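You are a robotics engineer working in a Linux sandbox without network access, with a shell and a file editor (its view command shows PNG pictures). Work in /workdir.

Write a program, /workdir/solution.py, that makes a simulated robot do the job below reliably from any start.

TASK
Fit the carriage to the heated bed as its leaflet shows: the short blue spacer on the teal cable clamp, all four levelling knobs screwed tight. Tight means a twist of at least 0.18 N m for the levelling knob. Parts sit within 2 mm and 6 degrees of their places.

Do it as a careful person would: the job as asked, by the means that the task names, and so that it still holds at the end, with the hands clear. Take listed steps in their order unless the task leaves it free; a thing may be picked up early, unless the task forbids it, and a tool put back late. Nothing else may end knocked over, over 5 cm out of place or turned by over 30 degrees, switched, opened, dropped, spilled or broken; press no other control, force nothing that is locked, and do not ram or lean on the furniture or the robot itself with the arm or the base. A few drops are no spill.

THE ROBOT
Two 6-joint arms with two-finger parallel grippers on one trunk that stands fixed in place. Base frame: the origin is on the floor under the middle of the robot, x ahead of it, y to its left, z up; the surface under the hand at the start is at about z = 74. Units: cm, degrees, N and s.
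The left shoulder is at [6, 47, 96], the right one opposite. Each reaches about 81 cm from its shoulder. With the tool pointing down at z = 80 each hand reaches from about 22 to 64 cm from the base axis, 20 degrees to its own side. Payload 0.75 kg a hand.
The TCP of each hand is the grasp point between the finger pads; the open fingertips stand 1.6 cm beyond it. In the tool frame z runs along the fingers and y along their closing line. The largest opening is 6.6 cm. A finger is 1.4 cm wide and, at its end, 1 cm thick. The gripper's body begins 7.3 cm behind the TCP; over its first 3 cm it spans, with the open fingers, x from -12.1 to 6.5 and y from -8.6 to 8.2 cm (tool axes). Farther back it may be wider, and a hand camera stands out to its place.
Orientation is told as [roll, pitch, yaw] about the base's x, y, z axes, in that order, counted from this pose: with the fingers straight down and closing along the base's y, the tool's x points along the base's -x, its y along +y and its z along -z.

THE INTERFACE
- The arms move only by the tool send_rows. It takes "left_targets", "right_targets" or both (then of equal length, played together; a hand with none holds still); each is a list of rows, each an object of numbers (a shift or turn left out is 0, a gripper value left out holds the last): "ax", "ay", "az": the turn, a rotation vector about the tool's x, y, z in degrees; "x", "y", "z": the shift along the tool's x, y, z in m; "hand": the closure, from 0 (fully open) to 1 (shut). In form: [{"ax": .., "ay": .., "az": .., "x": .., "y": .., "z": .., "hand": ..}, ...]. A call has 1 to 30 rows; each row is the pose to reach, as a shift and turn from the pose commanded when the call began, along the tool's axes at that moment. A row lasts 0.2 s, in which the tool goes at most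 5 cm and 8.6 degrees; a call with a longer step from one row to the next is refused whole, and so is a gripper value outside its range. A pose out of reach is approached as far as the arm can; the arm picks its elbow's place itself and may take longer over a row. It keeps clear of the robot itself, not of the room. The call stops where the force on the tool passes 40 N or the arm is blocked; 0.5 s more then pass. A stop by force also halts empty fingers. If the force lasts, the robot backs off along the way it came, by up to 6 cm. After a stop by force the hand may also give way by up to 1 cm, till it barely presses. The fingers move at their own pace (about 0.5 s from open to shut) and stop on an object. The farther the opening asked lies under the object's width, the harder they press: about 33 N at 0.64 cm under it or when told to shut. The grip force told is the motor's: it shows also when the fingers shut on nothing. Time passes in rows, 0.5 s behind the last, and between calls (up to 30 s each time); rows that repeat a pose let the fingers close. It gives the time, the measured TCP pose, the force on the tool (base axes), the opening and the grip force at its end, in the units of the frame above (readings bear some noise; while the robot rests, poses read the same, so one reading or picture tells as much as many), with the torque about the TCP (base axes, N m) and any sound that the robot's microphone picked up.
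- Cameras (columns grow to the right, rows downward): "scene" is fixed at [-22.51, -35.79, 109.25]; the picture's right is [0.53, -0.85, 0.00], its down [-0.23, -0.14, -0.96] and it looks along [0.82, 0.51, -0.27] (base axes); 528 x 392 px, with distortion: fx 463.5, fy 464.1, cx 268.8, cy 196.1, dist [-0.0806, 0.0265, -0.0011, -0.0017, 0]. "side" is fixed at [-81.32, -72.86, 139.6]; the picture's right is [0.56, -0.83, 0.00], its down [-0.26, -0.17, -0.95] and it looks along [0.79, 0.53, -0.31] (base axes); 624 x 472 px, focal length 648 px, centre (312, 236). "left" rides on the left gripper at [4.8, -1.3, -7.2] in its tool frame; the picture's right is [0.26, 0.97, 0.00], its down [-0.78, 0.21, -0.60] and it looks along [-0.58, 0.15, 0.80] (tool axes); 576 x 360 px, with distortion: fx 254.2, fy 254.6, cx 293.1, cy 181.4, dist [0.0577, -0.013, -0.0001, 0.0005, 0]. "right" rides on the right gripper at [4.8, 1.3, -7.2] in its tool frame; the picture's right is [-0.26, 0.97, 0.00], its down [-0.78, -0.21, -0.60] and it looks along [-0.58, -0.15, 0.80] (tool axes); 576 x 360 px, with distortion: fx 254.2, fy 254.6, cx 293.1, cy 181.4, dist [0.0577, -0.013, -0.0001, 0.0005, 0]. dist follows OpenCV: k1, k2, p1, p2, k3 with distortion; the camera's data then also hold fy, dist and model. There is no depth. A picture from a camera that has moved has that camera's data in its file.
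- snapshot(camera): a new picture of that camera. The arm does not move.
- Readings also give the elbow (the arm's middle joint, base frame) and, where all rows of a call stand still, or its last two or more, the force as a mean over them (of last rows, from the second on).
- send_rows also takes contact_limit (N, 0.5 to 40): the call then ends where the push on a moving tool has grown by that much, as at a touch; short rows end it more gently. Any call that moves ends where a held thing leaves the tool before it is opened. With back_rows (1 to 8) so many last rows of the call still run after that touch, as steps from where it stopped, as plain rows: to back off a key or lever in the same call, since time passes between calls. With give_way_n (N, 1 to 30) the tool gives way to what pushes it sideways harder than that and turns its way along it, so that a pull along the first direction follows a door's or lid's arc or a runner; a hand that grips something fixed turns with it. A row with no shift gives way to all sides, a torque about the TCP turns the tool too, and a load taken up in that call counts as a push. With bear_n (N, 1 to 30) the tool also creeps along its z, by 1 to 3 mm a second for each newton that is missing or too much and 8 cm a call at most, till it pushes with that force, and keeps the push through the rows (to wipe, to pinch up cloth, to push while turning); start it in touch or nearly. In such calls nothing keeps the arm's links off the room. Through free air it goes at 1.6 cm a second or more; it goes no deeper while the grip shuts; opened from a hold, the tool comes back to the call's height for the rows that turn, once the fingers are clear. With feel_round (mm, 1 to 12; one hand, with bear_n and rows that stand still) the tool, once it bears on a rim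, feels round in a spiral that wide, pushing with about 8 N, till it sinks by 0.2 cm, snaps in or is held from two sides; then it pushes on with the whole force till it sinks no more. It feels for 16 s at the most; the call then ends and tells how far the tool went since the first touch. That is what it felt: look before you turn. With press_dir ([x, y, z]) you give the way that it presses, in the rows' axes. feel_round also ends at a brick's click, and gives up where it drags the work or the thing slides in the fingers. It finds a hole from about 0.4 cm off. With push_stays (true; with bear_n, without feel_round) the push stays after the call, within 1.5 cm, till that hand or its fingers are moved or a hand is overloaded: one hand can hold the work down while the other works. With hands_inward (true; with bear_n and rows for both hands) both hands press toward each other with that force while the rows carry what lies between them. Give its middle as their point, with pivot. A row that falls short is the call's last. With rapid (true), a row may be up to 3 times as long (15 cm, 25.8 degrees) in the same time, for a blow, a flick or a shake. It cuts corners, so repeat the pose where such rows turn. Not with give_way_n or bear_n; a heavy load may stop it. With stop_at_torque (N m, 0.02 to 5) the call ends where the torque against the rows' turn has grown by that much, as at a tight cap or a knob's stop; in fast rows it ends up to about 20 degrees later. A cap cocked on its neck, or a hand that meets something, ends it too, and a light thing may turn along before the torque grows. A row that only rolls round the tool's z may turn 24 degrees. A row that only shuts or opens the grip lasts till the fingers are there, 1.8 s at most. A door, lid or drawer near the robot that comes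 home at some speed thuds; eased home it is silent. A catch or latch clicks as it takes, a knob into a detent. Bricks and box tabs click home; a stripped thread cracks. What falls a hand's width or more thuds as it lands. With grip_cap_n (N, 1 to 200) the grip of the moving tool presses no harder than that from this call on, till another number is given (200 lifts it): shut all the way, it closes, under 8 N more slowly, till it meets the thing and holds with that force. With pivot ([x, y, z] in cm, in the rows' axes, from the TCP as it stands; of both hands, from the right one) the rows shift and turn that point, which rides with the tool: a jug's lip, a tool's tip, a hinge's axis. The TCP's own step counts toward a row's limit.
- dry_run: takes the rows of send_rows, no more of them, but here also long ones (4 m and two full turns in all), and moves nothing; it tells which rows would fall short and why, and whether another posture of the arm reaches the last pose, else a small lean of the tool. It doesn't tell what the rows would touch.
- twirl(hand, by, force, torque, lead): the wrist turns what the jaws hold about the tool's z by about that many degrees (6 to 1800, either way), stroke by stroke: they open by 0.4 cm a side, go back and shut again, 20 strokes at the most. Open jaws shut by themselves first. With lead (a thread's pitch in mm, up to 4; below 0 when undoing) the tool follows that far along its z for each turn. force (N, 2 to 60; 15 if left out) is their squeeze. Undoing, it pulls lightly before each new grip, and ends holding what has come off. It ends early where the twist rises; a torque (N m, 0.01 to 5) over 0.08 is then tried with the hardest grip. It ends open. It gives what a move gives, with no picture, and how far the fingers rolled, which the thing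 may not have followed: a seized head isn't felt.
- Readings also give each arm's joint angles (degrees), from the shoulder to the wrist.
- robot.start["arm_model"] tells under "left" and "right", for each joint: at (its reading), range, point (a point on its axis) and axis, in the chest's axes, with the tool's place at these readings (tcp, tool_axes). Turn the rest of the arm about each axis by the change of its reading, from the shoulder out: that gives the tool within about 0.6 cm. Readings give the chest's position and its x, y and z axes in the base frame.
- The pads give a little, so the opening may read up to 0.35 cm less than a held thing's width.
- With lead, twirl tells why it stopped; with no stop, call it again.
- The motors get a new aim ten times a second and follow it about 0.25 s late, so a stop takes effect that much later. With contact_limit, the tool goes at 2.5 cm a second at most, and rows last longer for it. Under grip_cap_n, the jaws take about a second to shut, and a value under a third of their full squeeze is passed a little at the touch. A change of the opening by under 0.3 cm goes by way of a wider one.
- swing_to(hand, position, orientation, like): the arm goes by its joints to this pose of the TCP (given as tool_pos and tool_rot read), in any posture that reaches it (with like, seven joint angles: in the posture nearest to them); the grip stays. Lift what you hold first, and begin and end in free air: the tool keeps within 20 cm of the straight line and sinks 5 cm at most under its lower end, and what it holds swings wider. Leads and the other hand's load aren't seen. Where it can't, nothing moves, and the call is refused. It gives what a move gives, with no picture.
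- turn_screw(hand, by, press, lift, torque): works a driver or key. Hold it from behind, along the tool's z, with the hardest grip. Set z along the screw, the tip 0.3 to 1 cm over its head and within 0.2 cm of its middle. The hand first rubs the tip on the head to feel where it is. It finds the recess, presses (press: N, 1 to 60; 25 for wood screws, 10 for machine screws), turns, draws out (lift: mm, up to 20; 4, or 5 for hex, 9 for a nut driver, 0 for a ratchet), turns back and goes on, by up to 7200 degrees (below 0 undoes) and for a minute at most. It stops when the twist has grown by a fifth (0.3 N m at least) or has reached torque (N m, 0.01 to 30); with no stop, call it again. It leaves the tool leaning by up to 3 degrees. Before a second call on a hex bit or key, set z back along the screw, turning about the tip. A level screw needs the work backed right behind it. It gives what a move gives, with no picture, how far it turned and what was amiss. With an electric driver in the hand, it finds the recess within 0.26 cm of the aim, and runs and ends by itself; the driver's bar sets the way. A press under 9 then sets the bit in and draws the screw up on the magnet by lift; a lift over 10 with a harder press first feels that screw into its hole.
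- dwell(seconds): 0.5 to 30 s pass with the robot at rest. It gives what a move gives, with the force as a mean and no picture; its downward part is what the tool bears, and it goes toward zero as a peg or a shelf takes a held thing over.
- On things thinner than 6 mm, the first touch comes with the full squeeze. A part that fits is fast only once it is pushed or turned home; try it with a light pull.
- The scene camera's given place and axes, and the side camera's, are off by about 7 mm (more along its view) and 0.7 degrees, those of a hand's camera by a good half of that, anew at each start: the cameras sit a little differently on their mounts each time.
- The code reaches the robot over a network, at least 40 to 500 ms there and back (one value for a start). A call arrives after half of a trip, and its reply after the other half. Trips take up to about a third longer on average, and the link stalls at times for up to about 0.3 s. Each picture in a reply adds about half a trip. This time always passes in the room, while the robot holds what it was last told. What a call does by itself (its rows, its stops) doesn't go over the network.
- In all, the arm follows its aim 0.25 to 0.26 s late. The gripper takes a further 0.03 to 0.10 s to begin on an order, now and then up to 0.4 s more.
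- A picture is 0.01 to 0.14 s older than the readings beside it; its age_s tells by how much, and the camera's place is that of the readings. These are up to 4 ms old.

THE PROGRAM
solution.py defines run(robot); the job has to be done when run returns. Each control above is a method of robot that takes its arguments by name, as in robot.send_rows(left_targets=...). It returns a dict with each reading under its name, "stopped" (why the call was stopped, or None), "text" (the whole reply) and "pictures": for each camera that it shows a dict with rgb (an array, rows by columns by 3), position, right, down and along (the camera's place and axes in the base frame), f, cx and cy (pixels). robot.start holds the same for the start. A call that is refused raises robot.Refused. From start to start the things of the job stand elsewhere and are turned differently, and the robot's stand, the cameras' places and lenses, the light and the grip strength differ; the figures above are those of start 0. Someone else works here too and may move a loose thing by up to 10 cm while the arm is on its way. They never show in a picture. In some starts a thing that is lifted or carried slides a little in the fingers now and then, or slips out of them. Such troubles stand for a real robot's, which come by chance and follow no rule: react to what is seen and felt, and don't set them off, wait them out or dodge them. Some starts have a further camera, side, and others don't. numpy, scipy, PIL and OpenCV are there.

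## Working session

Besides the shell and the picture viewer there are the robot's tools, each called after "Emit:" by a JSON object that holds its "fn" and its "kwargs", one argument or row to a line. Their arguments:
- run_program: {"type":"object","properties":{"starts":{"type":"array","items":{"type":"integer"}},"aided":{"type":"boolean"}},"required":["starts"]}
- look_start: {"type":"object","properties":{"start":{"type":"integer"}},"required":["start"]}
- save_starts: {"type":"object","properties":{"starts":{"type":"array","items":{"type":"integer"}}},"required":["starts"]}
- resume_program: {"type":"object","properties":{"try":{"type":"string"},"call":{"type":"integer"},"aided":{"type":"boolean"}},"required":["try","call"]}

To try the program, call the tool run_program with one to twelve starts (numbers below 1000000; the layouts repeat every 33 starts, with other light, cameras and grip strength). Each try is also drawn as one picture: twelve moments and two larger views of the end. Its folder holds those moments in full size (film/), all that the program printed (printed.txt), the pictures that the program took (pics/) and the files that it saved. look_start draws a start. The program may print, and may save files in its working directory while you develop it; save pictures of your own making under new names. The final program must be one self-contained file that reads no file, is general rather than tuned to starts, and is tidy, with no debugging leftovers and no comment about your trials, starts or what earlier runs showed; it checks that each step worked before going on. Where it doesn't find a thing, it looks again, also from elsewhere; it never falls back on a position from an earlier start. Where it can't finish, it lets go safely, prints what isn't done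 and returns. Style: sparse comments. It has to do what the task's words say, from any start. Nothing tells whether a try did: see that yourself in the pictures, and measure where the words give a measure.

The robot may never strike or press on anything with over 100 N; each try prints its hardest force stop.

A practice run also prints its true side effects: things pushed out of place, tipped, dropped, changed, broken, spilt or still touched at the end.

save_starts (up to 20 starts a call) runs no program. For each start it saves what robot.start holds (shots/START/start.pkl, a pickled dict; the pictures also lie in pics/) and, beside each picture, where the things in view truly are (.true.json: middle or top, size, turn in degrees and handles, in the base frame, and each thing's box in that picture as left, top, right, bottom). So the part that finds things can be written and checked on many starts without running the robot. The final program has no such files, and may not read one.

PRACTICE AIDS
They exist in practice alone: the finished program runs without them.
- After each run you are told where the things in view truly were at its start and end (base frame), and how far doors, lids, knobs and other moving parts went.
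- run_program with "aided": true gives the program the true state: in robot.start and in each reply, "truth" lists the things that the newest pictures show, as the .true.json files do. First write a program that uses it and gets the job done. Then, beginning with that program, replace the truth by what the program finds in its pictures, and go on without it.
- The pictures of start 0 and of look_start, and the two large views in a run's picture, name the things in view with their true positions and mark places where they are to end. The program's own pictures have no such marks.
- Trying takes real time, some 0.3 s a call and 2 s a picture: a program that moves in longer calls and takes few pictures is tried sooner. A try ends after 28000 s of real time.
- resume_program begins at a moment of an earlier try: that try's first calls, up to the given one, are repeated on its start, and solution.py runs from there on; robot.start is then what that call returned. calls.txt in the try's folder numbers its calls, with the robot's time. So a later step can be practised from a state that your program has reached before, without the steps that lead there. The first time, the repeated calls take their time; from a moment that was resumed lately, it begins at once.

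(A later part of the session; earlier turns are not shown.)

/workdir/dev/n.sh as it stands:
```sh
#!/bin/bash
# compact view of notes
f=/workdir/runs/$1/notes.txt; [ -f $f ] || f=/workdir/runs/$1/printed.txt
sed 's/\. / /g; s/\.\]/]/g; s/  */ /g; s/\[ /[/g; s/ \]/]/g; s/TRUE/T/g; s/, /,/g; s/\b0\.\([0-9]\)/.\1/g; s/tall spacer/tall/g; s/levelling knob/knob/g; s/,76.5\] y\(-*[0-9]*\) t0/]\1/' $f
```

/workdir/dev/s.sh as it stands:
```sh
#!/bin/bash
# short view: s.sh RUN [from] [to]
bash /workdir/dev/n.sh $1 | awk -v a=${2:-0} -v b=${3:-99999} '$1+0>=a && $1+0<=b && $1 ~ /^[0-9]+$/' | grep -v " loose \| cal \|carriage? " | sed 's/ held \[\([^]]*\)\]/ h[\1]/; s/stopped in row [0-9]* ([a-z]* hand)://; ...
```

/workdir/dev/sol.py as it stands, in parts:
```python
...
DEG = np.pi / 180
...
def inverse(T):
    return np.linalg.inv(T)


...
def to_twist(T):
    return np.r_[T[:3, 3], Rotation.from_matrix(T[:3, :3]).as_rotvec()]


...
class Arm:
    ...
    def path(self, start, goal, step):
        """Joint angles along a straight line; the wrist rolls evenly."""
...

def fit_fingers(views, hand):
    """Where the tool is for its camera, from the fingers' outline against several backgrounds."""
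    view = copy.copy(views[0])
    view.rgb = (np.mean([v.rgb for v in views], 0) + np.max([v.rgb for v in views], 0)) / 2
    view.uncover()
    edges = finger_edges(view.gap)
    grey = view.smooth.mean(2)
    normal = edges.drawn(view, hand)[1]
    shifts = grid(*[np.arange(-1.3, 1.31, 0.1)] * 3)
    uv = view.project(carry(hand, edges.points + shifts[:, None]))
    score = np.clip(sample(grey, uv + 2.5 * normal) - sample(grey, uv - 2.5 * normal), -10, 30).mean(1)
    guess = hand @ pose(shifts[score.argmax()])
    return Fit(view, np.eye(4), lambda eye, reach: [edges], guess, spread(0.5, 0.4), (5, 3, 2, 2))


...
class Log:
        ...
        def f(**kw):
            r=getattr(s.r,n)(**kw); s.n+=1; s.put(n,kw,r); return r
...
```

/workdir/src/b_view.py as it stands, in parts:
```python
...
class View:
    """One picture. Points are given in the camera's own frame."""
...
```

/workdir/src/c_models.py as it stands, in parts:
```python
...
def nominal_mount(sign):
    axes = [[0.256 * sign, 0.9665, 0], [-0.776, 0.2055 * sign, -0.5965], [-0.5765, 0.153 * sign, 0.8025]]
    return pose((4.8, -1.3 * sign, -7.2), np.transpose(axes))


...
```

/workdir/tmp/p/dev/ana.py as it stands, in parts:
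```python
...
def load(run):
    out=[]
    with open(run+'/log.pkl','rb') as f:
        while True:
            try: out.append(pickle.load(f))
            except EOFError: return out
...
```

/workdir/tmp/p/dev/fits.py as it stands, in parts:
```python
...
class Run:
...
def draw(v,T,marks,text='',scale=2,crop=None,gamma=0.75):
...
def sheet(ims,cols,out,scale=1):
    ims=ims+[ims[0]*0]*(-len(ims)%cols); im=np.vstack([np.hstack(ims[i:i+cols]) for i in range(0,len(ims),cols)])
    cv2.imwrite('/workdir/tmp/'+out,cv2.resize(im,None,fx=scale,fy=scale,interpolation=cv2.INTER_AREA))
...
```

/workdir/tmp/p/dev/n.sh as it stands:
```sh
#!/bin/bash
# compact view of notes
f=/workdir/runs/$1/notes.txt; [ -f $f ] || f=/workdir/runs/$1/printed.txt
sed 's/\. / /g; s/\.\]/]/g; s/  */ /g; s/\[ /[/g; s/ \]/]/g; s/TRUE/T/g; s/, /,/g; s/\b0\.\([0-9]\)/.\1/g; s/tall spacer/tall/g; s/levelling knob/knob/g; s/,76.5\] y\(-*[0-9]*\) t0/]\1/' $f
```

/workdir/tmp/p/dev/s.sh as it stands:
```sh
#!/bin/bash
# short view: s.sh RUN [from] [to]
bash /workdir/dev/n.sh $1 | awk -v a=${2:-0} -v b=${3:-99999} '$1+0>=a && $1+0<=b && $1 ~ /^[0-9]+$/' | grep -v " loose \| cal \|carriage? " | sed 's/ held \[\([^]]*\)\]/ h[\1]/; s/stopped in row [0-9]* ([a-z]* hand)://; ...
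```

View /workdir/tmp/shots.png

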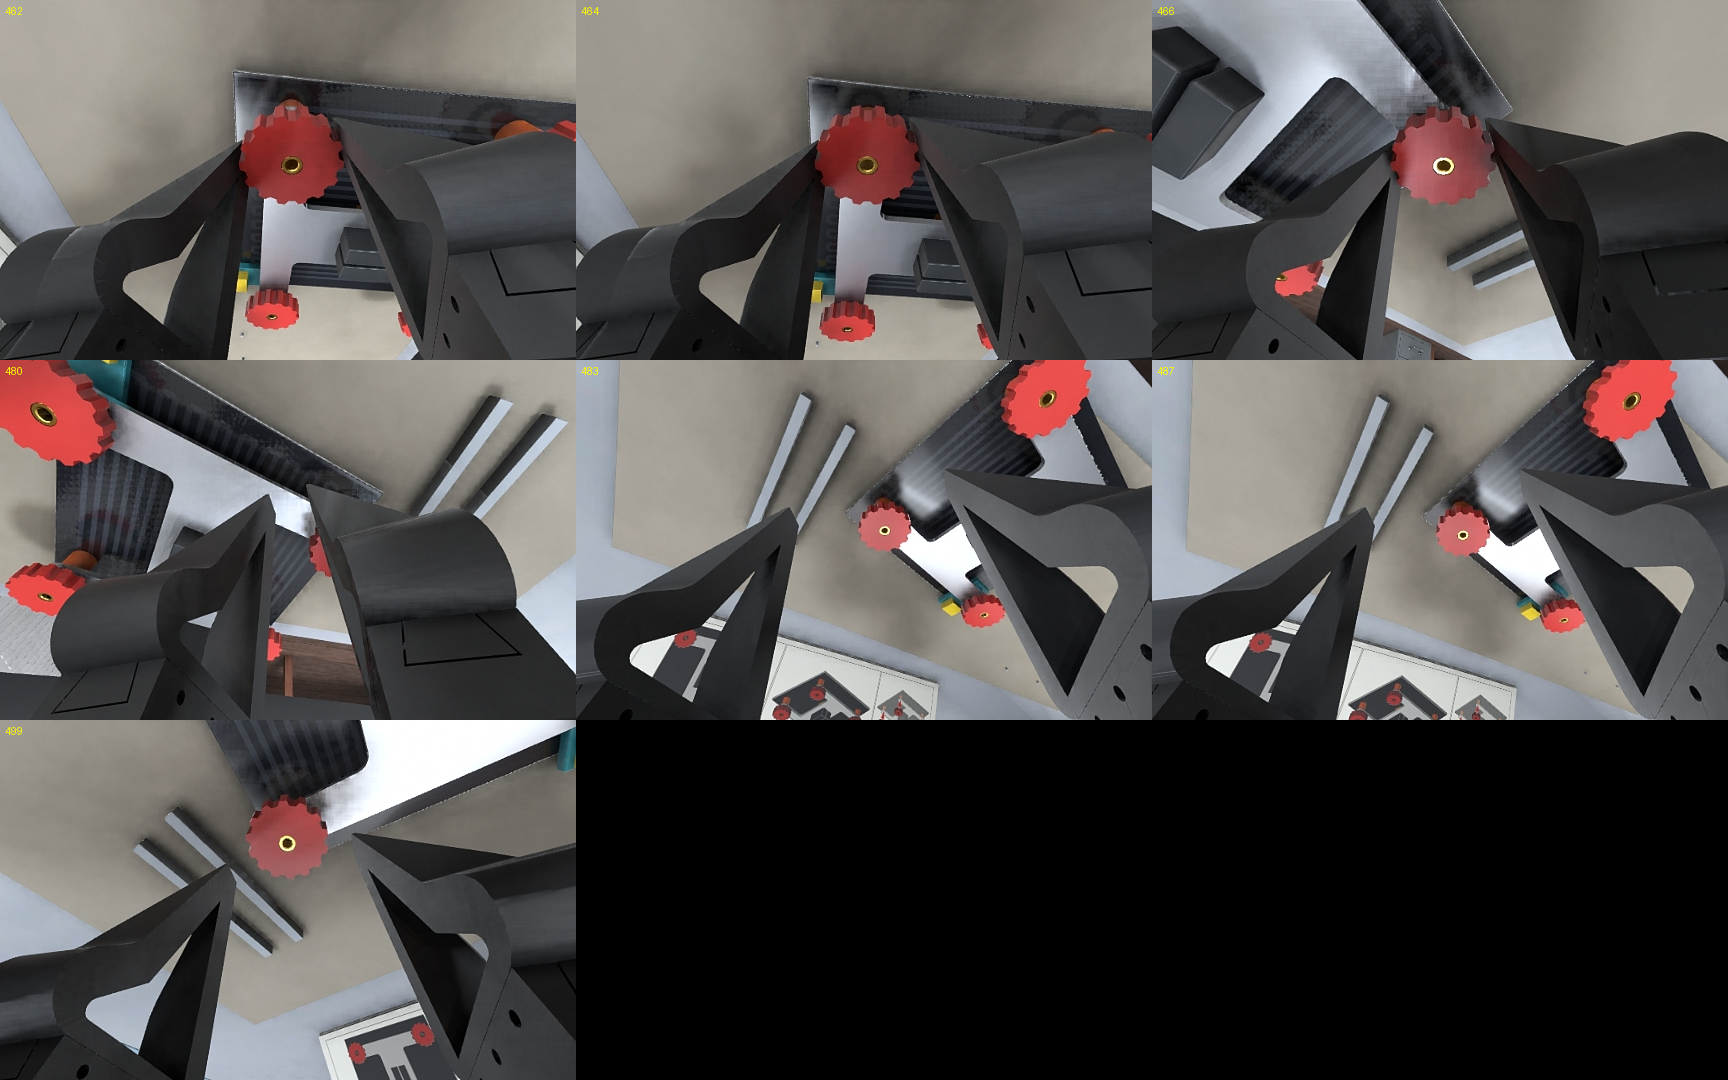

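```bash
cd /workdir && cat > tmp/at.py <<'EOF'
import sys,re,glob
import numpy as np
np.set_printoptions(suppress=True,precision=2,linewidth=200)
for d in sorted(glob.glob('runs/022_*')):
    out=[]; kind=None
    for l in open(d+'/notes.txt'):
        w=l.split()
        if len(w)>3 and w[2]=='hover': kind=w[3][0]; lean=float(w[-2]); side=w[-1][0]
        if len(w)>3 and w[2]=='at':
            m=np.array(re.search(r'\[([^\]]*)\]',l).group(1).split(),float); F=eval(re.search(r'F(\[[^\]]*\])',l).group(1))
            last=(m[2],F[2])
        if len(w)>3 and w[2]=='picked' and kind=='l':
            z=re.findall(r'<\[([^\]]*)\]',l); out.append('%s%d(%.2f F%.0f h%.2f>%.2f)'%(side,lean,*last,float(z[0].split()[2]),float(z[1].split()[2])))
    print(d[9:],*out)
EOF
python3 tmp/at.py; grep -h "fingers\|calibrated" runs/022_start6/notes.txt
```

```text
start11 l0(-0.07 F3 h1.29>1.38) l-10(-0.01 F2 h1.33>1.31) r0(-0.01 F4 h1.23>1.13) l0(0.02 F3 h1.20>1.19) r0(-0.09 F3 h1.31>1.29) l18(0.13 F3 h1.27>1.29) l0(0.06 F3 h1.16>1.11)
start12 r0(-0.10 F3 h1.32>1.18) l-26(0.06 F3 h1.24>1.17) l0(-0.16 F3 h1.38>1.43) l0(-0.07 F3 h1.29>1.15) l0(0.04 F4 h1.18>1.23) r0(0.08 F3 h1.14>1.08)
start14 l0(0.06 F4 h1.50>1.46) l0(-0.02 F4 h1.24>1.27) l0(-0.01 F3 h1.23>1.17) l10(-0.07 F3 h1.39>1.41) r0(-0.11 F4 h1.33>1.29)
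start20 l0(-0.05 F4 h1.26>1.12) l-40(-0.01 F6 h1.30>1.30) l0(-0.02 F3 h1.24>1.17) l32(-0.07 F3 h1.61>1.57) r0(-0.04 F3 h1.26>1.09) l58(-0.03 F3 h1.56>2.17) r0(0.02 F3 h1.20>1.21)
start21 l0(-0.03 F3 h1.25>1.25) l0(-0.12 F3 h1.34>1.25) l0(-0.01 F3 h1.23>1.11) r0(0.11 F2 h1.11>1.06) l0(0.05 F2 h1.17>1.11) r0(0.09 F3 h1.13>1.09)
start27 l0(-0.10 F3 h1.32>1.33) l0(0.04 F3 h1.18>1.13) l-18(0.08 F3 h1.29>1.21) r0(-0.06 F2 h1.28>1.19) r26(0.00 F4 h1.48>1.52) r0(-0.02 F3 h1.24>0.98)
start31 l0(-0.00 F4 h1.22>1.15) l0(-0.04 F4 h1.26>1.35) r0(-0.14 F3 h1.36>1.18) l0(0.16 F3 h1.06>0.99) r0(-0.08 F4 h1.30>1.22) r0(0.05 F3 h1.17>1.13)
start4 l0(0.06 F2 h1.16>1.01) l0(-0.20 F3 h1.73>1.59) l0(-0.08 F3 h1.30>1.28) l-26(-0.08 F5 h1.63>1.66) r0(0.18 F3 h1.04>0.96) r0(0.16 F4 h1.06>1.00)
start5 l0(0.00 F3 h1.22>1.19) l0(-0.22 F4 h1.44>1.38) l18(-0.04 F3 h1.44>1.46) l0(-0.12 F4 h1.34>1.23) l10(-0.13 F2 h1.45>1.50) r0(0.10 F2 h1.12>1.11)
start6 l0(0.02 F3 h1.20>1.09) l-32(0.03 F4 h1.21>1.22) l0(-0.07 F2 h1.29>1.24) l0(-0.02 F3 h1.24>1.17) l26(-0.04 F3 h1.52>1.55) r0(-0.25 F7 h1.47>1.40)
start8 l0(-0.07 F4 h1.29>1.26) l0(-0.12 F3 h1.34>1.35) l0(-0.03 F3 h1.25>1.27) r0(-0.06 F3 h1.28>1.22) l44(0.01 F5 h1.65>1.63) r0(0.08 F2 h1.14>1.11)
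start9 l0(-0.07 F3 h1.29>1.23) l0(-0.03 F3 h1.25>1.16) l0(0.05 F3 h1.17>1.24) r0(-0.11 F4 h1.33>1.25) l26(0.05 F2 h1.44>1.38) r0(0.05 F3 h1.17>1.11)
   9   13 fingers left 62 1.00
  22   41 fingers right 52 0.84
  24   44 fingers right 53 0.85
  30   58 calibrated <[41.81  6.08 74.78] z[-0. -0.  1.] y2> [-1.1   0.76 -0.62 -0.57  2.33 -0.98] [ 0.12 -0.66  0.73 -1.31 -2.1   0.7 ] TRUE [41.9, 5.5, 76.5] y-90 t0
 476 1132 TROUBLE the knob left the fingers
```

```bash
cd /workdir && for d in runs/021_* runs/022_*; do echo $d $(grep -h " fingers \(left\|right\)" $d/notes.txt | awk '{print substr($4,1,1),$5,$6}') $(grep -h calibrated $d/notes.txt | sed 's/.*calibrated//; s/z\[[^]]*\]//; s/TRUE.*//'); done; cat dev/fits.py; cat src/b_view.py
```

```text
runs/021_start0 l 62 1.00 r 62 1.00 <[46.7 5.37 75.26] y-0> [-1. -0.19 0.06 2.9 -0.38 3.5 ] [ 0.23 0.14 -0.21 0.18 0.42 0.79]
runs/021_start1 l 62 1.00 r 62 1.00 <[41.75 0.32 75.28] y0> [-0.72 0.1 -0.79 2.15 0.8 -1.82] [-0.82 0.03 -0.23 2.75 -0.39 0.74]
runs/021_start10 l 62 1.00 r 52 0.84 r 52 0.84 r 53 0.85 <[42.1 10.72 74.8 ] y1> [ 0.78 1.18 -0.91 -3.2 -0.55 3.08] [ 0.9 -0.1 -0.27 -1.78 -0.02 -2.75]
runs/021_start25 l 62 1.00 r 61 0.98 <[41.6 0.73 75.17] y0> [ 1.11 0.4 -0.17 -3.97 -0.01 3.04] [-0.63 -0.05 -0.14 1.15 -0.89 -2.06]
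runs/021_start3 l 62 1.00 r 53 0.85 <[41.65 5.22 75.25] y-0> [-1.68 -0.05 0.05 4.74 -0.16 -0.33] [-0.62 0.51 -0.43 3.04 0.64 1.32]
runs/021_start7 l 62 1.00 r 62 1.00 <[41.64 0.13 75.23] y-0> [-0.48 0.06 -0.24 2.24 -0.6 0.08] [-0.95 0.12 0. 3.88 -0.07 -4.3 ]
runs/022_start11 l 61 0.98 r 61 0.98 <[47.18 -0.45 75.4 ] y-1> [-0.19 0.3 -1.12 3.25 -2.22 0.84] [ 1.43 -0.3 0.22 0.18 1.11 0.75]
runs/022_start12 l 62 1.00 r 62 1.00 <[41.78 0.34 75.2 ] y-0> [-0.38 0.24 -0.91 1.33 0.38 -2.27] [-0.98 0.34 -0.26 3.74 -0.52 -3.27]
runs/022_start14 l 62 1.00 r 61 0.98 <[47.1 5.08 75.44] y-0> [-0.47 -0.01 -0.27 2.55 -1.44 -0.04] [ 2.45 -0.17 -0.11 -4.29 1.23 1.06]
runs/022_start20 l 62 1.00 r 60 0.97 <[41.87 0.77 75.2 ] y0> [-1.17 -0.14 -0.25 1.79 0.87 1.2 ] [ 0.27 0.15 -0.41 -1. -0.86 -1.33]
runs/022_start21 l 62 1.00 r 59 0.95 <[41.69 0.22 75.11] y-0> [-0.42 -0.07 0.12 1.88 -1.04 0.3 ] [ 0.63 0.14 0.12 -0.04 0.54 0.29]
runs/022_start27 l 62 1.00 r 62 1.00 <[42.35 0.33 75.28] y-1> [-0.09 -0.22 -0.11 1.02 -2.49 0.31] [ 2.32 -0.25 -0.1 -4.54 -0.24 -1.2 ]
runs/022_start31 l 62 1.00 r 60 0.97 <[46.86 5.53 75.23] y-0> [ 1.25 0.17 0.01 -3.28 -1.68 0.84] [ 1.41 0.13 -0.7 -2.88 0.86 2.15]
runs/022_start4 l 62 1.00 r 62 1.00 <[46.47 5.3 75.25] y-0> [ 0.88 -0.09 0.17 -1.6 -0.8 2.18] [ 0.35 0.19 -0.44 0.28 1.35 3.45]
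runs/022_start5 l 62 1.00 r 54 0.87 <[41.34 5.79 75.04] y0> [ 0.97 0.64 -0.09 -4.09 1.21 0.81] [ 0.45 -0.01 -0.06 -1.49 0.26 4.74]
runs/022_start6 l 62 1.00 r 52 0.84 r 53 0.85 <[41.81 6.08 74.78] y2> [-1.1 0.76 -0.62 -0.57 2.33 -0.98] [ 0.12 -0.66 0.73 -1.31 -2.1 0.7 ]
runs/022_start8 l 62 1.00 r 61 0.98 <[41.49 0.63 75.25] y0> [ 0.48 0.57 -0.7 -2.17 1.55 -1.55] [-0.59 0.06 -0.33 1.02 -0.11 -0.92]
runs/022_start9 l 62 1.00 r 61 0.98 <[41.98 0.38 75.19] y0> [-0.68 0.47 -0.75 1.51 -0. -2.39] [-0.19 0.13 -0.27 1.33 -0.65 3.65]
import sys,zlib,types; sys.path.insert(0,'/workdir/dev')
from sol import *
from ana import load
class Run:
    def __init__(s,name):
        s.name=name; L=load('/workdir/runs/'+name); s.F=[]
        f=open('/workdir/runs/%s/fits.pkl'%name,'rb')
        while 1:
            try: s.F.append(pickle.load(f))
            except EOFError: break
        first=int(open('/workdir/runs/%s/notes.txt'%name).read().split()[0]) if L[0][2]['t']>0 else 0
        s.pics={i+first:r['pictures'][kw['camera']] for i,(n,kw,r) in enumerate(L) if n=='snapshot'}
        s.truth={i+first:r.get('truth') for i,(n,kw,r) in enumerate(L) if n=='snapshot'}
    def at(s,n,who=None): return [f for f in s.F if f['n']==n and (who is None or who in f['who'])]
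    def view(s,f):
        v=View(s.pics[f['n']],f['gains']); v.free=np.float32(np.unpackbits(np.frombuffer(zlib.decompress(f['mask']),np.uint8)).reshape(360,576))
        v.camera=f['camera']; v.gap=f['gap']; v.arm=types.SimpleNamespace(hand=f['hand'],gains=f['gains'],side=f['side']); return v
def draw(v,T,marks,text='',scale=2,crop=None,gamma=0.75):
    im=np.uint8(255*(np.clip(v.rgb,0,255)/255)**gamma)[:,:,::-1]; im=cv2.resize(im,None,fx=scale,fy=scale,interpolation=cv2.INTER_CUBIC).copy()
    m=cv2.resize(np.uint8(v.free),None,fx=scale,fy=scale,interpolation=0); cv2.drawContours(im,cv2.findContours(m,cv2.RETR_LIST,1)[0],-1,(0,255,255),1)
    pts,found,normal,good=marks
    if len(pts):
      uv=v.project(carry(T,pts)); e=np.abs(((found-uv)*normal).sum(1))
      for u,g,x in zip(uv,good,e): cv2.circle(im,tuple(np.int32((u+.5)*scale)),2,(0,255,0) if g and x<1 else (255,0,255) if g else (255,80,0),-1)
    if crop:
        x,y=np.int32(v.project(T[:3,3])*scale); r=crop*scale; im=cv2.copyMakeBorder(im,r,r,r,r,0)[y:y+2*r,x:x+2*r].copy()
    cv2.putText(im,text,(5,24),0,.8,(255,255,255),2); return im
def sheet(ims,cols,out,scale=1):
    ims=ims+[ims[0]*0]*(-len(ims)%cols); im=np.vstack([np.hstack(ims[i:i+cols]) for i in range(0,len(ims),cols)])
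    cv2.imwrite('/workdir/tmp/'+out,cv2.resize(im,None,fx=scale,fy=scale,interpolation=cv2.INTER_AREA))
if __name__=='__main__':
    who=sys.argv[1]; ims=[]
    for a in sys.argv[2:]:
        name,ns=a.split(':'); R=Run(name)
        for n in map(int,ns.split(',')):
            fs=R.at(n,who); f=fs[0] if who=='refine' else max(fs,key=lambda f:f['share'])
            ims.append(draw(R.view(f),f['frame']@f['pose'],f['marks'],'%s %d %d %.2f'%(name[4:],n,f['hits'],f['share']),*((2,None) if who=='refine' else (4,60))))
    sheet(ims,*((2,'fits.png',.7) if who=='refine' else (3,'fits.png',1)))
# ---------------------------------------------------------------- pictures

def sample(image, uv):
    flat = np.clip(uv.reshape(-1, 2), -1e4, 1e4).astype(np.float32)
    grid = np.r_[flat, np.zeros((512 - len(flat) % 512, 2), np.float32)].reshape(-1, 512, 2)
    out = cv2.remap(image, grid, None, cv2.INTER_LINEAR, borderMode=cv2.BORDER_REPLICATE)
    depth = image.shape[2:]
    return out.reshape((-1,) + depth)[:len(flat)].reshape(uv.shape[:-1] + depth)


def shares(rgb):
    return np.moveaxis(rgb / (rgb.sum(-1, keepdims=True) + 30), -1, 0)


class View:
    """One picture. Points are given in the camera's own frame."""

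    def __init__(self, picture, gains=1.0):
        self.rgb = (picture["rgb"] * np.float32(gains)).astype(np.float32)
        self.focal = np.array([picture["f"], picture.get("fy", picture["f"])])
        self.centre = np.array([picture["cx"], picture["cy"]])
        self.dist = np.array(picture.get("dist", np.zeros(5)), float)
        self.uncover()

    @property
    def smooth(self):
        return cv2.GaussianBlur(self.rgb, (0, 0), 0.9)

    def uncover(self):
        self.free = np.zeros(self.rgb.shape[:2], np.float32)
        self.free[3:-3, 3:-3] = 1

    def project(self, points):
        xy = np.clip(points[..., :2] / np.maximum(points[..., 2:], 0.1), -1.6, 1.6)
        x, y = xy[..., 0], xy[..., 1]
        k1, k2, p1, p2, k3 = self.dist
        r = x * x + y * y
        g = 1 + r * (k1 + r * (k2 + r * k3))
        u = x * g + 2 * p1 * x * y + p2 * (r + 2 * x * x)
        v = y * g + 2 * p2 * x * y + p1 * (r + 2 * y * y)
        return np.stack([u, v], -1) * self.focal + self.centre

    def rays(self, uv):
        flat = ((np.reshape(uv, (-1, 2)) - self.centre) / self.focal)[:, None]
        xy = cv2.undistortPoints(flat, np.eye(3), self.dist)[:, 0]
        return np.c_[xy, np.ones(len(xy))]

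    def on_level(self, uv, height):
        """Base-frame points where the pixels' rays meet a level plane."""
        rays = self.rays(uv) @ self.camera[:3, :3].T
        eye = self.camera[:3, 3]
        return eye + rays * ((height - eye[2]) / np.minimum(rays[:, 2], -1e-3))[:, None]

    def pixels(self, points):
        return self.project(carry(inverse(self.camera), points))

    def sees(self, uv):
        return sample(self.free, uv) > 0.99

    def hide(self, T, hulls):
        self.free = self.free.copy()
        for points in hulls:
            hull = cv2.convexHull(self.project(carry(T, points)).round().astype(np.int32))
            cv2.fillConvexPoly(self.free, hull, 0)
            cv2.polylines(self.free, [hull], True, 0, 6)


PATTERN_CELLS = grid(*[np.arange(-15, 15.1, 0.5)] * 2, [0])


def matches(view, layers, patterns, around, yaws, within=36):
    """The level poses at which the patterns best match the picture's layers."""
    xs, ys = (c + np.arange(-36, 36, 0.5) for c in around[:2])
    uv = view.pixels(grid(xs, ys, [around[2]]))
    ground = (sample(np.float32(layers), uv) * view.sees(uv)[:, None]).reshape(len(xs), len(ys), -1)
    found = []
    for yaw in yaws:
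        spin = cv2.getRotationMatrix2D((30, 30), yaw, 1)
        kernels = [cv2.warpAffine(np.float32(p).reshape(61, 61), spin, (61, 61)) for p in patterns]
        score = sum(cv2.filter2D(ground[..., k], -1, kernel, borderType=0) for k, kernel in enumerate(kernels))
        score[np.maximum.outer(np.abs(xs - around[0]), np.abs(ys - around[1])) > within] = -np.inf
        i, j = np.unravel_index(score.argmax(), score.shape)
        found.append((score[i, j], pose((xs[i], ys[j], around[2]), turn(UP, yaw))))
    scores = np.array([score for score, _ in found])
    peaks = (scores >= np.roll(scores, 1)) & (scores >= np.roll(scores, -1))
    return [found[k][1] for k in np.argsort(-scores) if peaks[k] or scores[k] >= np.sort(scores)[-2]][:4]


class Edges:
    """Sample points on a thing's edges: place, direction and the way out."""

    def __init__(self, points, along, out, test):
        self.points = np.asarray(points, float)
        self.along = np.broadcast_to(np.asarray(along, float), self.points.shape)
        self.out = np.broadcast_to(np.asarray(out, float), self.points.shape)
        self.test = test

    def only(self, keep):
        return Edges(self.points[keep], self.along[keep], self.out[keep], self.test)

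    def drawn(self, view, T):
        uv = view.project(carry(T, self.points))
        tangent = unit(view.project(carry(T, self.points + 0.01 * self.along)) - uv)
        normal = tangent[:, ::-1] * [1, -1]
        out = view.project(carry(T, self.points + 0.01 * self.out)) - uv
        return uv, normal * np.where((out * normal).sum(1) < 0, -1, 1)[:, None]

    def measure(self, view, T, reach):
        """Points in view, the pixels found for them, their normals and which were found."""
        uv, normal = self.drawn(view, T)
        seen = view.sees(uv)
        uv, normal = uv[seen], normal[seen]
        steps = np.arange(-reach - 3, reach + 3.01, 0.5)
        line = uv[:, None] + steps[:, None] * normal[:, None]
        across = (normal[:, ::-1] * [1, -1])[:, None]
        colour = sum(sample(view.rgb, line + s * across) for s in (-1, 0, 1)) / 3
        slope = norm(colour[:, 7:-5] - colour[:, 5:-7])
        score = slope * self.test(colour[:, 1:-11], colour[:, 11:-1])
        score[:, 1:-1] *= (slope[:, 1:-1] >= slope[:, 2:]) & (slope[:, 1:-1] >= slope[:, :-2])
        score *= np.exp(-0.7 * (steps[6:-6] / reach) ** 2)
        i, k = np.arange(len(uv)), score[:, 1:-1].argmax(1) + 1
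        a, b, c = slope[i, k - 1], slope[i, k], slope[i, k + 1]
        offset = steps[k + 6] + 0.25 * np.clip((a - c) / np.minimum(a - 2 * b + c, -1e-6), -1, 1)
        found = uv + offset[:, None] * normal
        return self.points[seen], found, normal, (score[i, k] > 2.5) & view.sees(found)


def segment(a, b, out, test, step):
    a, b = np.array(a, float), np.array(b, float)
    count = max(2, int(norm(b - a) / step))
    share = (np.arange(count)[:, None] + 1) / (count + 1)
    return Edges(a + share * (b - a), unit(b - a), out, test)


def circle(centre, radius, test, count, inward=False):
    a = (np.arange(count) + 0.5) * 2 * np.pi / count
    out = np.c_[np.cos(a), np.sin(a), 0 * a]
    return Edges(centre + radius * out, np.cross(UP, out), -out if inward else out, test)


def rectangle(x0, x1, y0, y1, z, test, step):
    corners = np.array([[x0, y0, z], [x1, y0, z], [x1, y1, z], [x0, y1, z]], float)
    return joined([segment(a, b, np.cross(unit(b - a), UP), test, step)
                   for a, b in zip(corners, np.roll(corners, -1, 0))])


def joined(edges):
    fields = [np.concatenate([getattr(e, f) for e in edges]) for f in ("points", "along", "out")]
    return Edges(*fields, edges[0].test)


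def facing(edges, eye):
    return ((eye - edges.points) * edges.out).sum(1) > 0


def outline(edges, eye, depth):
    """Top edges of a slab, moved to its foot where the side shows."""
    drop = np.outer(facing(edges, eye) * depth, UP)
    return Edges(edges.points - drop, edges.along, edges.out, edges.test)


class Fit:
    """Pose of a thing in a view, fitted to the edges of its model.

    `frame` is the working frame's pose for the camera; `model(eye, reach)` lists the
    edges to be seen from `eye`; `doubt` is the covariance of the guess, as a twist in
    the thing's frame; `reaches` are the search ranges of the rounds, in pixels.
    """

    def __init__(self, view, frame, model, guess, doubt, reaches, shift=(0, 0, 0)):
        prior = np.linalg.inv(doubt)
        self.twist = np.r_[shift, 0.0, 0.0, 0.0]
        for reach in reaches:
            T = frame @ guess @ from_twist(self.twist)
            marks = [edges.measure(view, T, reach) for edges in model(inverse(T)[:3, 3], reach)]
            points, found, normal, good = (np.concatenate(field) for field in zip(*marks))
            self.marks = points, found, normal, good  #D
            nudged = [frame @ guess @ from_twist(self.twist + d) for d in 1e-4 * np.eye(6)]
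            now, *moved = [(view.project(carry(U, points)) * normal).sum(1) for U in [T] + nudged]
            slope, error = (np.array(moved) - now).T / 1e-4, (found * normal).sum(1) - now
            for _ in range(4):
                soft = 0.25 * reach
                weight = good / (1 + (error / soft) ** 2) / max(1.0, soft) ** 2
                total = prior + slope.T @ (slope * weight[:, None])
                step = np.linalg.solve(total, slope.T @ (weight * error) - prior @ self.twist)
                self.twist, error = self.twist + step, error - slope @ step
        self.pose = guess @ from_twist(self.twist)
        self.doubt = np.linalg.inv(total)
        self.hits = int((good & (np.abs(error) < 1.0)).sum())
        self.strays, self.count = int(good.sum()) - self.hits, len(error)
        self.share, self.merit = self.hits / max(15, self.count), self.hits - self.strays
```

```bash
cd /workdir && cat > tmp/fing.py <<'EOF'
import sys; sys.path.insert(0,'dev')
from fits import *
ims=[]
for name in sys.argv[1:]:
    R=Run(name)
    for side in ('right',):
        fs=[f for f in R.F if 'fit_fingers' in f['who'] and f['side']==side]; f=fs[-1]
        L=load('runs/'+name)
        vs=[View(r['pictures'][side]) for i,(n,kw,r) in enumerate(L) if n=='snapshot' and kw['camera']==side and i<=f['n']]
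        v=copy.copy(vs[0]); v.rgb=(np.mean([x.rgb for x in vs],0)+np.max([x.rgb for x in vs],0))/2
        nom=inverse(nominal_mount(1 if side=='left' else -1))
        print(name,side,len(vs),f['hits'],(inverse(nom)@f['guess'])[:3,3].round(2),(to_twist(inverse(nom)@f['pose'])*np.repeat([1,1/DEG],3)).round(2))
        im=draw(v,f['pose'],f['marks'],name,3)
        ims.append(im[240:840,330:1500])
sheet(ims,2,'fits.png',.8)
EOF
python3 tmp/fing.py 022_start6 021_start10 022_start5 021_start3 022_start4 022_start21
```

```text
022_start6 right 4 53 [-0.2  0.1  0.3] [-0.17  0.18  0.2  -0.57  0.1   1.23]
021_start10 right 5 53 [ 0.4 -0.2 -0.8] [ 0.4  -0.16 -0.81 -0.28  0.04  0.91]
022_start5 right 3 54 [-0.6 -0.2 -0.1] [-0.64 -0.2  -0.12  0.18 -0.03 -0.15]
021_start3 right 3 53 [ 0.2  0.5 -0.4] [ 0.18  0.52 -0.39  0.03 -0.06  0.02]
022_start4 right 3 62 [-0.2  0.  -0.2] [-0.13 -0.07 -0.18  0.32 -0.08 -0.16]
022_start21 right 3 59 [ 0.1  0.3 -0.6] [ 0.03  0.35 -0.44  0.2   0.13 -0.06]
```

View /workdir/tmp/fits.png

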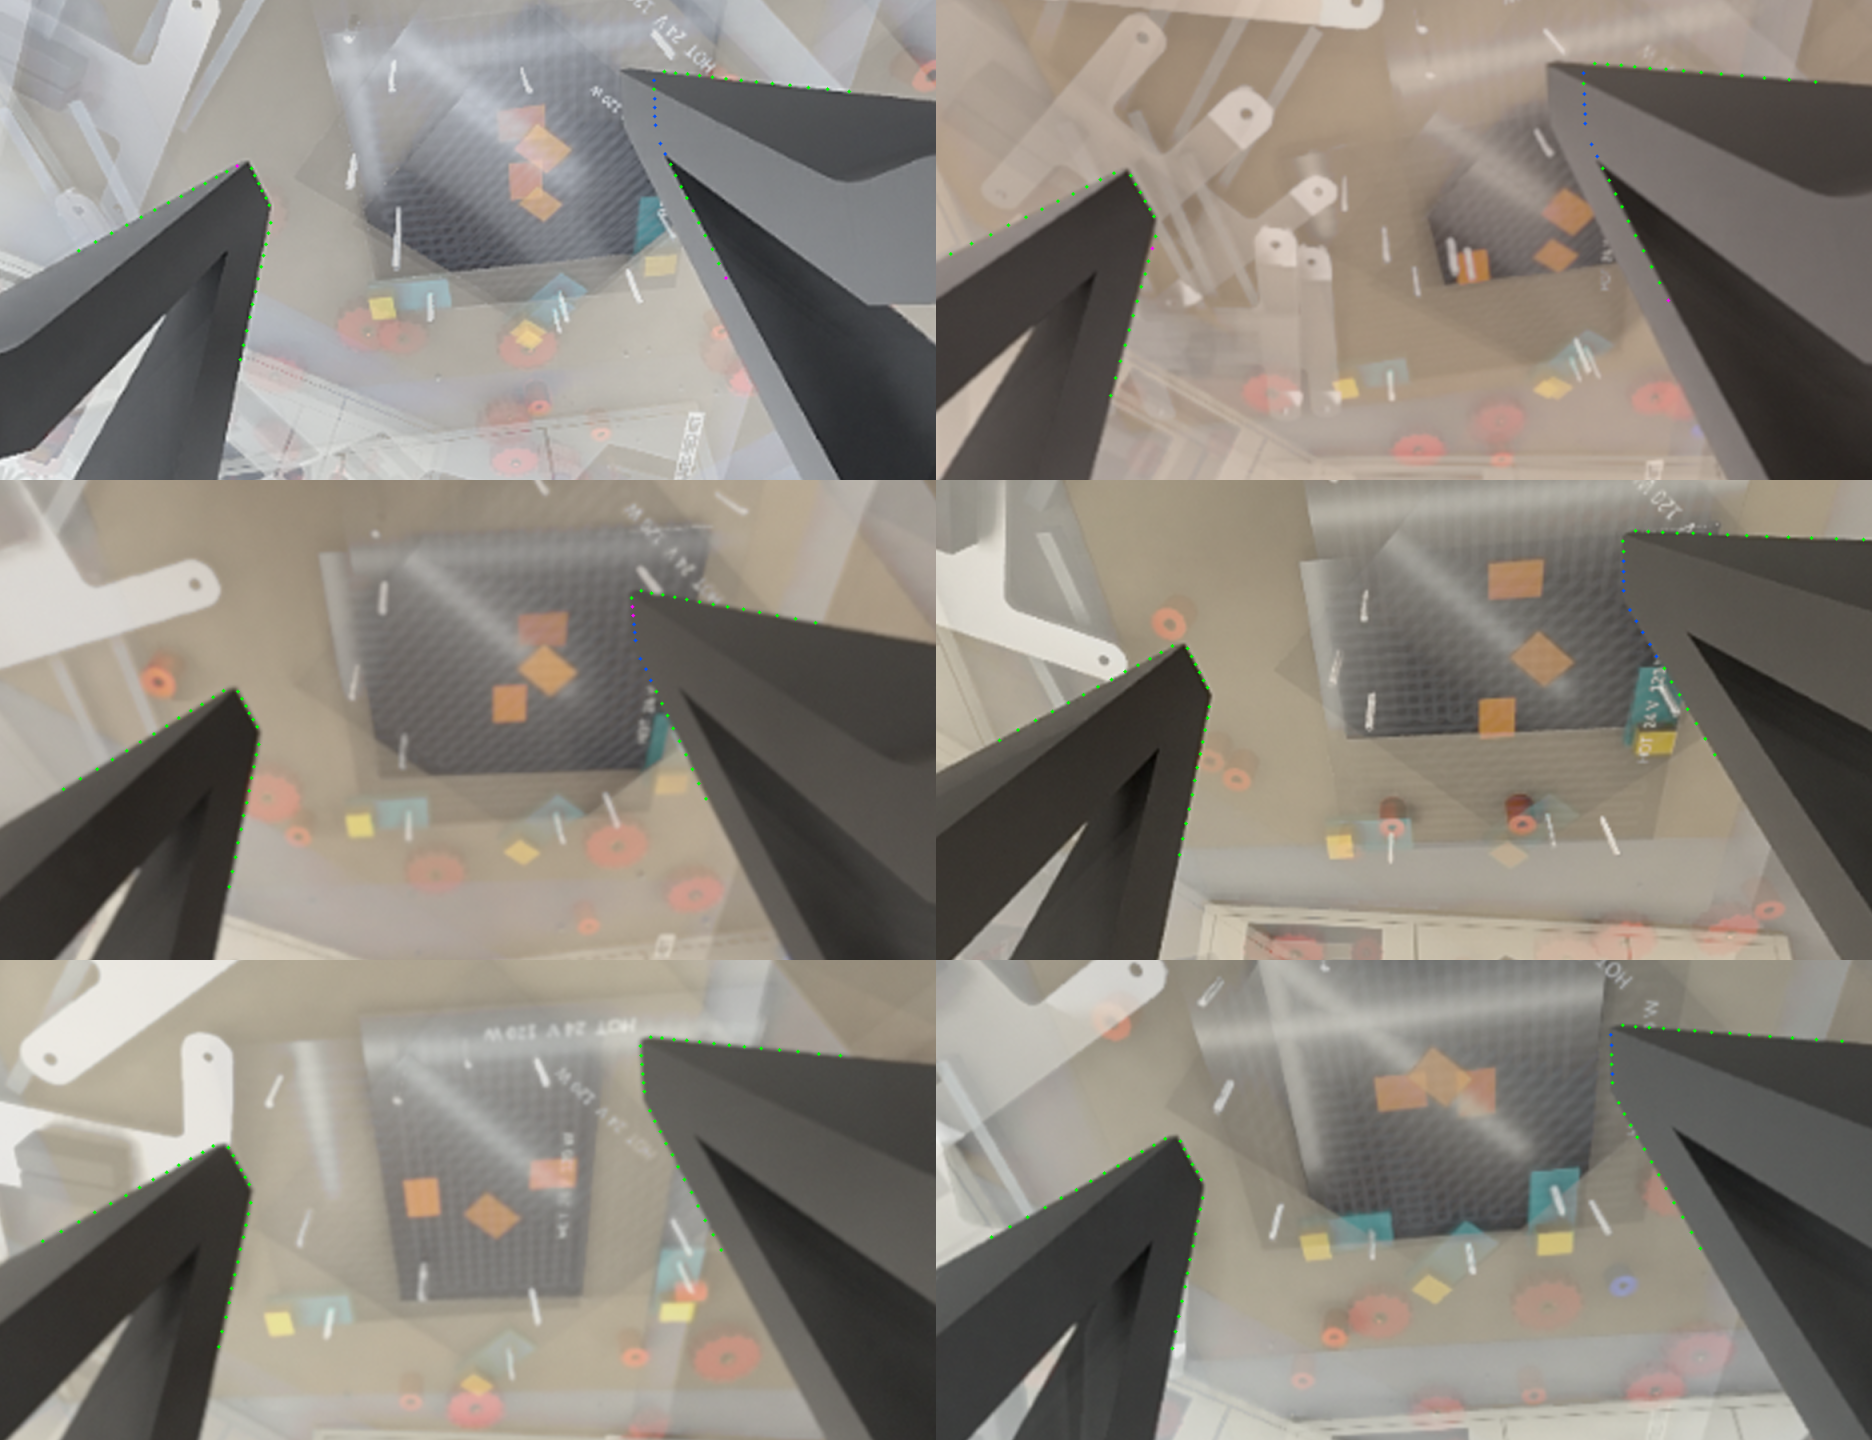

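```bash
cd /workdir && cat > tmp/hz.py <<'EOF'
import sys,re,glob
import numpy as np
for d in sorted(glob.glob('runs/02[12]_*')):
    out=[]; last=None; first=True; cz=None
    for l in open(d+'/notes.txt'):
        w=l.split()
        if len(w)>3 and w[2]=='offset': last=np.array(re.search(r'\[([^\]]*)\]',l).group(1).split(),float); h=re.search(r'held \[([^\]]*)\]',l).group(1).split()[2]; first=True
        if len(w)>3 and w[2]=='stroke' and first:
            first=False; z=re.search(r'\[([^\]]*)\]',l).group(1).split()[2]
            out.append('%.2f(h%s)'%(last[2],h))
    print(d[5:],*out)
EOF
python3 tmp/hz.py; W=250 bash dev/s.sh 022_start9 410 435;  W=250 bash dev/s.sh 022_start31 355 390
```

```text
021_start0 -0.24(h1.32) -0.18(h1.13) -0.19(h0.83) -0.29(h1.19)
021_start1 -0.16(h0.97) -0.21(h1.12) -0.17(h1.29) -0.40(h1.22)
021_start10 -0.24(h1.15) -0.26(h0.98) -0.19(h1.12) -0.22(h0.9)
021_start25 -0.31(h1.15) -0.20(h1.06) -0.19(h1.12)
021_start3 -0.15(h1.12) -0.23(h1.05) -0.28(h0.98) -0.33(h1.12)
021_start7 -0.21(h1.09) -0.22(h1.19) -0.28(h1.12) -0.30(h1.08)
022_start11 -0.33(h1.31) -0.20(h1.08) -0.32(h1.28) -0.28(h1.07)
022_start12 -0.31(h1.35) -0.39(h1.37) -0.24(h1.09) -0.26(h1.05)
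022_start14 -0.20(h1.36) -0.16(h1.21) -0.25(h1.19) -0.26(h1.24)
022_start20 -0.26(h1.04) -0.20(h1.14) -0.10(h1.08) -0.22(h1.16)
022_start21 -0.34(h1.21) -0.30(h1.28) -0.10(h1.02) -0.23(h1.03)
022_start27 -0.20(h1.26) -0.17(h1.07) -0.25(h1.1) -0.35(h0.95)
022_start31 -0.16(h1.04) -0.16(h1.26) -0.33(h1.03) -0.30(h1.)
022_start4 -0.17(h0.93) -0.09(h1.59) -0.21(h1.08) -0.27(h0.94)
022_start5 -0.27(h1.27) -0.32(h1.29) -0.13(h1.27) -0.18(h1.04)
022_start6 -0.18(h1.07) -0.26(h1.18) -0.32(h1.21) -0.34(h1.36)
022_start8 -0.31(h1.22) -0.20(h1.26) -0.26(h1.22) -0.20(h1.09)
022_start9 -0.32(h1.21) -0.22(h1.02) -0.14(h1.21) -0.17(h1.07)
 411 871 wider 110 15 133 -> 108 17 133 [.03 .01 -.03 .08 .09 .17]
 413 875 wider 112 14 137 -> 114 12 137 [-.02 .01 -.01 .09 .08 .06]
 413 875 offset [-.05 -.01 .47] .05 h[.05 .03 1.04] .95 58 .75 bed 112 .82 F [1.5 2.6 3.9] T [47.4,-6.6,79.2] y1 t1 T [42.0,.5]-91
 415 878 offset [-0 -.03 -.14] .03 h[.06 .03 1.08] .05 56 .73 bed 81 .84 F [6.5 6.5 14.5] T [47.5,-6.7,78.7] T [42.0,.6]-91
 417 881 wider 73 38 121 -> 78 31 122 [-.11 -.02 -.06 .16 -.12 .57]
 417 881 sight first 78 31 122
 419 883 wider 69 41 117 -> 48 15 104 [.03 -.96 .14 .1 -.04 .27]
 419 883 offset [.04 .04 -.17] .05 h[.05 .01 1.07] -.49 73 .94 bed 69 .59 F [-2.9 -3 9.8] T [47.5,-6.7,78.6] T [42.0,.6]-91
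 423 894 stroke 550.51 .03 [-.06 -.08 1.4] F[-9.1,-8.4,3.3] T[.24,.01,.03] gap3.69 T [47.5,-6.7,78.6] T [42.0,.6]-91
 427 905 stroke 875.90 .02 [-.07 -.2 1.28] F[10.3,9.0,10.7] T[-.17,.22,.02] gap3.73 T [47.5,-6.8,78.5] T [42.0,.5]-91
 429 911 TROUBLE the knob left the fingers
 433 915 wider 25 11 152 -> 44 2 134 [.31 .7 .01 .17 .01 -13.16]
 433 915 confirm True knob [-0 -.27 .1] .37 3 .20 T [42.6,-9.3,78.5] T [39.0,-.9]-104
 356 796 offset [.13 .13 .64] .18 h[-.1 .01 1.16] -.06 74 .89 bed 100 .81 F [.6 1.4 3] T [39.0,.5,79.5] y60 t5 T [45.1,7.6]-89
 358 800 offset [-0 .08 .58] .08 h[-.09 .01 1.15] -.06 75 .90 bed 102 .82 F [1.4 1.2 3.7] T [38.9,.4,79.5] y60 t5 T [45.1,7.6]-89
 360 803 wider 86 11 115 -> 86 11 115 [.05 .01 .02 .04 -.06 -.01]
 360 803 offset [-.06 -.05 -.27] .08 h[-.15 -.01 1.06] -.78 67 .88 bed 86 .75 F [-.4 -.7 9.8] T [38.9,.3,78.7] T [45.2,7.6]-89
 362 808 offset [-.05 -.09 -.33] .11 h[-.15 -.02 1.03] -.91 72 .97 bed 89 .93 F [-1.9 -1.9 6.2] T [38.9,.3,78.6] T [45.2,7.7]-89
 366 820 stroke 611.58 .05 [-0 -.08 1.36] F[.2,1.1,6.1] T[.22,.09,.05] gap3.79 T [38.9,.3,78.5] T [45.2,7.7]-89
 370 831 stroke 937.58 .06 [-.13 -.33 1.29] F[-.8,-1.4,7.8] T[.0,.19,.06] gap3.74 T [38.8,.1,78.5] T [45.1,7.5]-89
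 374 843 stroke 1263.10 -.01 [.07 .2 1.39] F[10.7,16.0,7.5] T[-.15,.48,-.01] gap3.69 T [38.9,.3,78.4] T [45.2,7.6]-89
 378 854 stroke 1589.28 .03 [-.03 .01 1.32] F[8.3,11.4,9.8] T[-.19,.37,.03] gap3.70 T [38.9,.3,78.3] T [45.2,7.6]-89
 382 868 stroke 1915.28 .03 [-0 .01 1.31] F[8.2,10.8,9.1] T[-.18,.29,.03] gap3.77 T [38.9,.3,78.3] T [45.2,7.6]-89
 384 874 TROUBLE the knob left the fingers
 388 878 wider 17 4 119 -> 19 3 119 [-1.46 .05 .08 .07 -0 -2.09]
 388 878 wider 51 10 197 -> 47 9 202 [.42 .19 -.13 .06 .21 -1.5]
 388 878 confirm True knob [0 0 0] .00 0 .00 T [34.2,-2.4,78.3] T [40.8,4.6]-92
```

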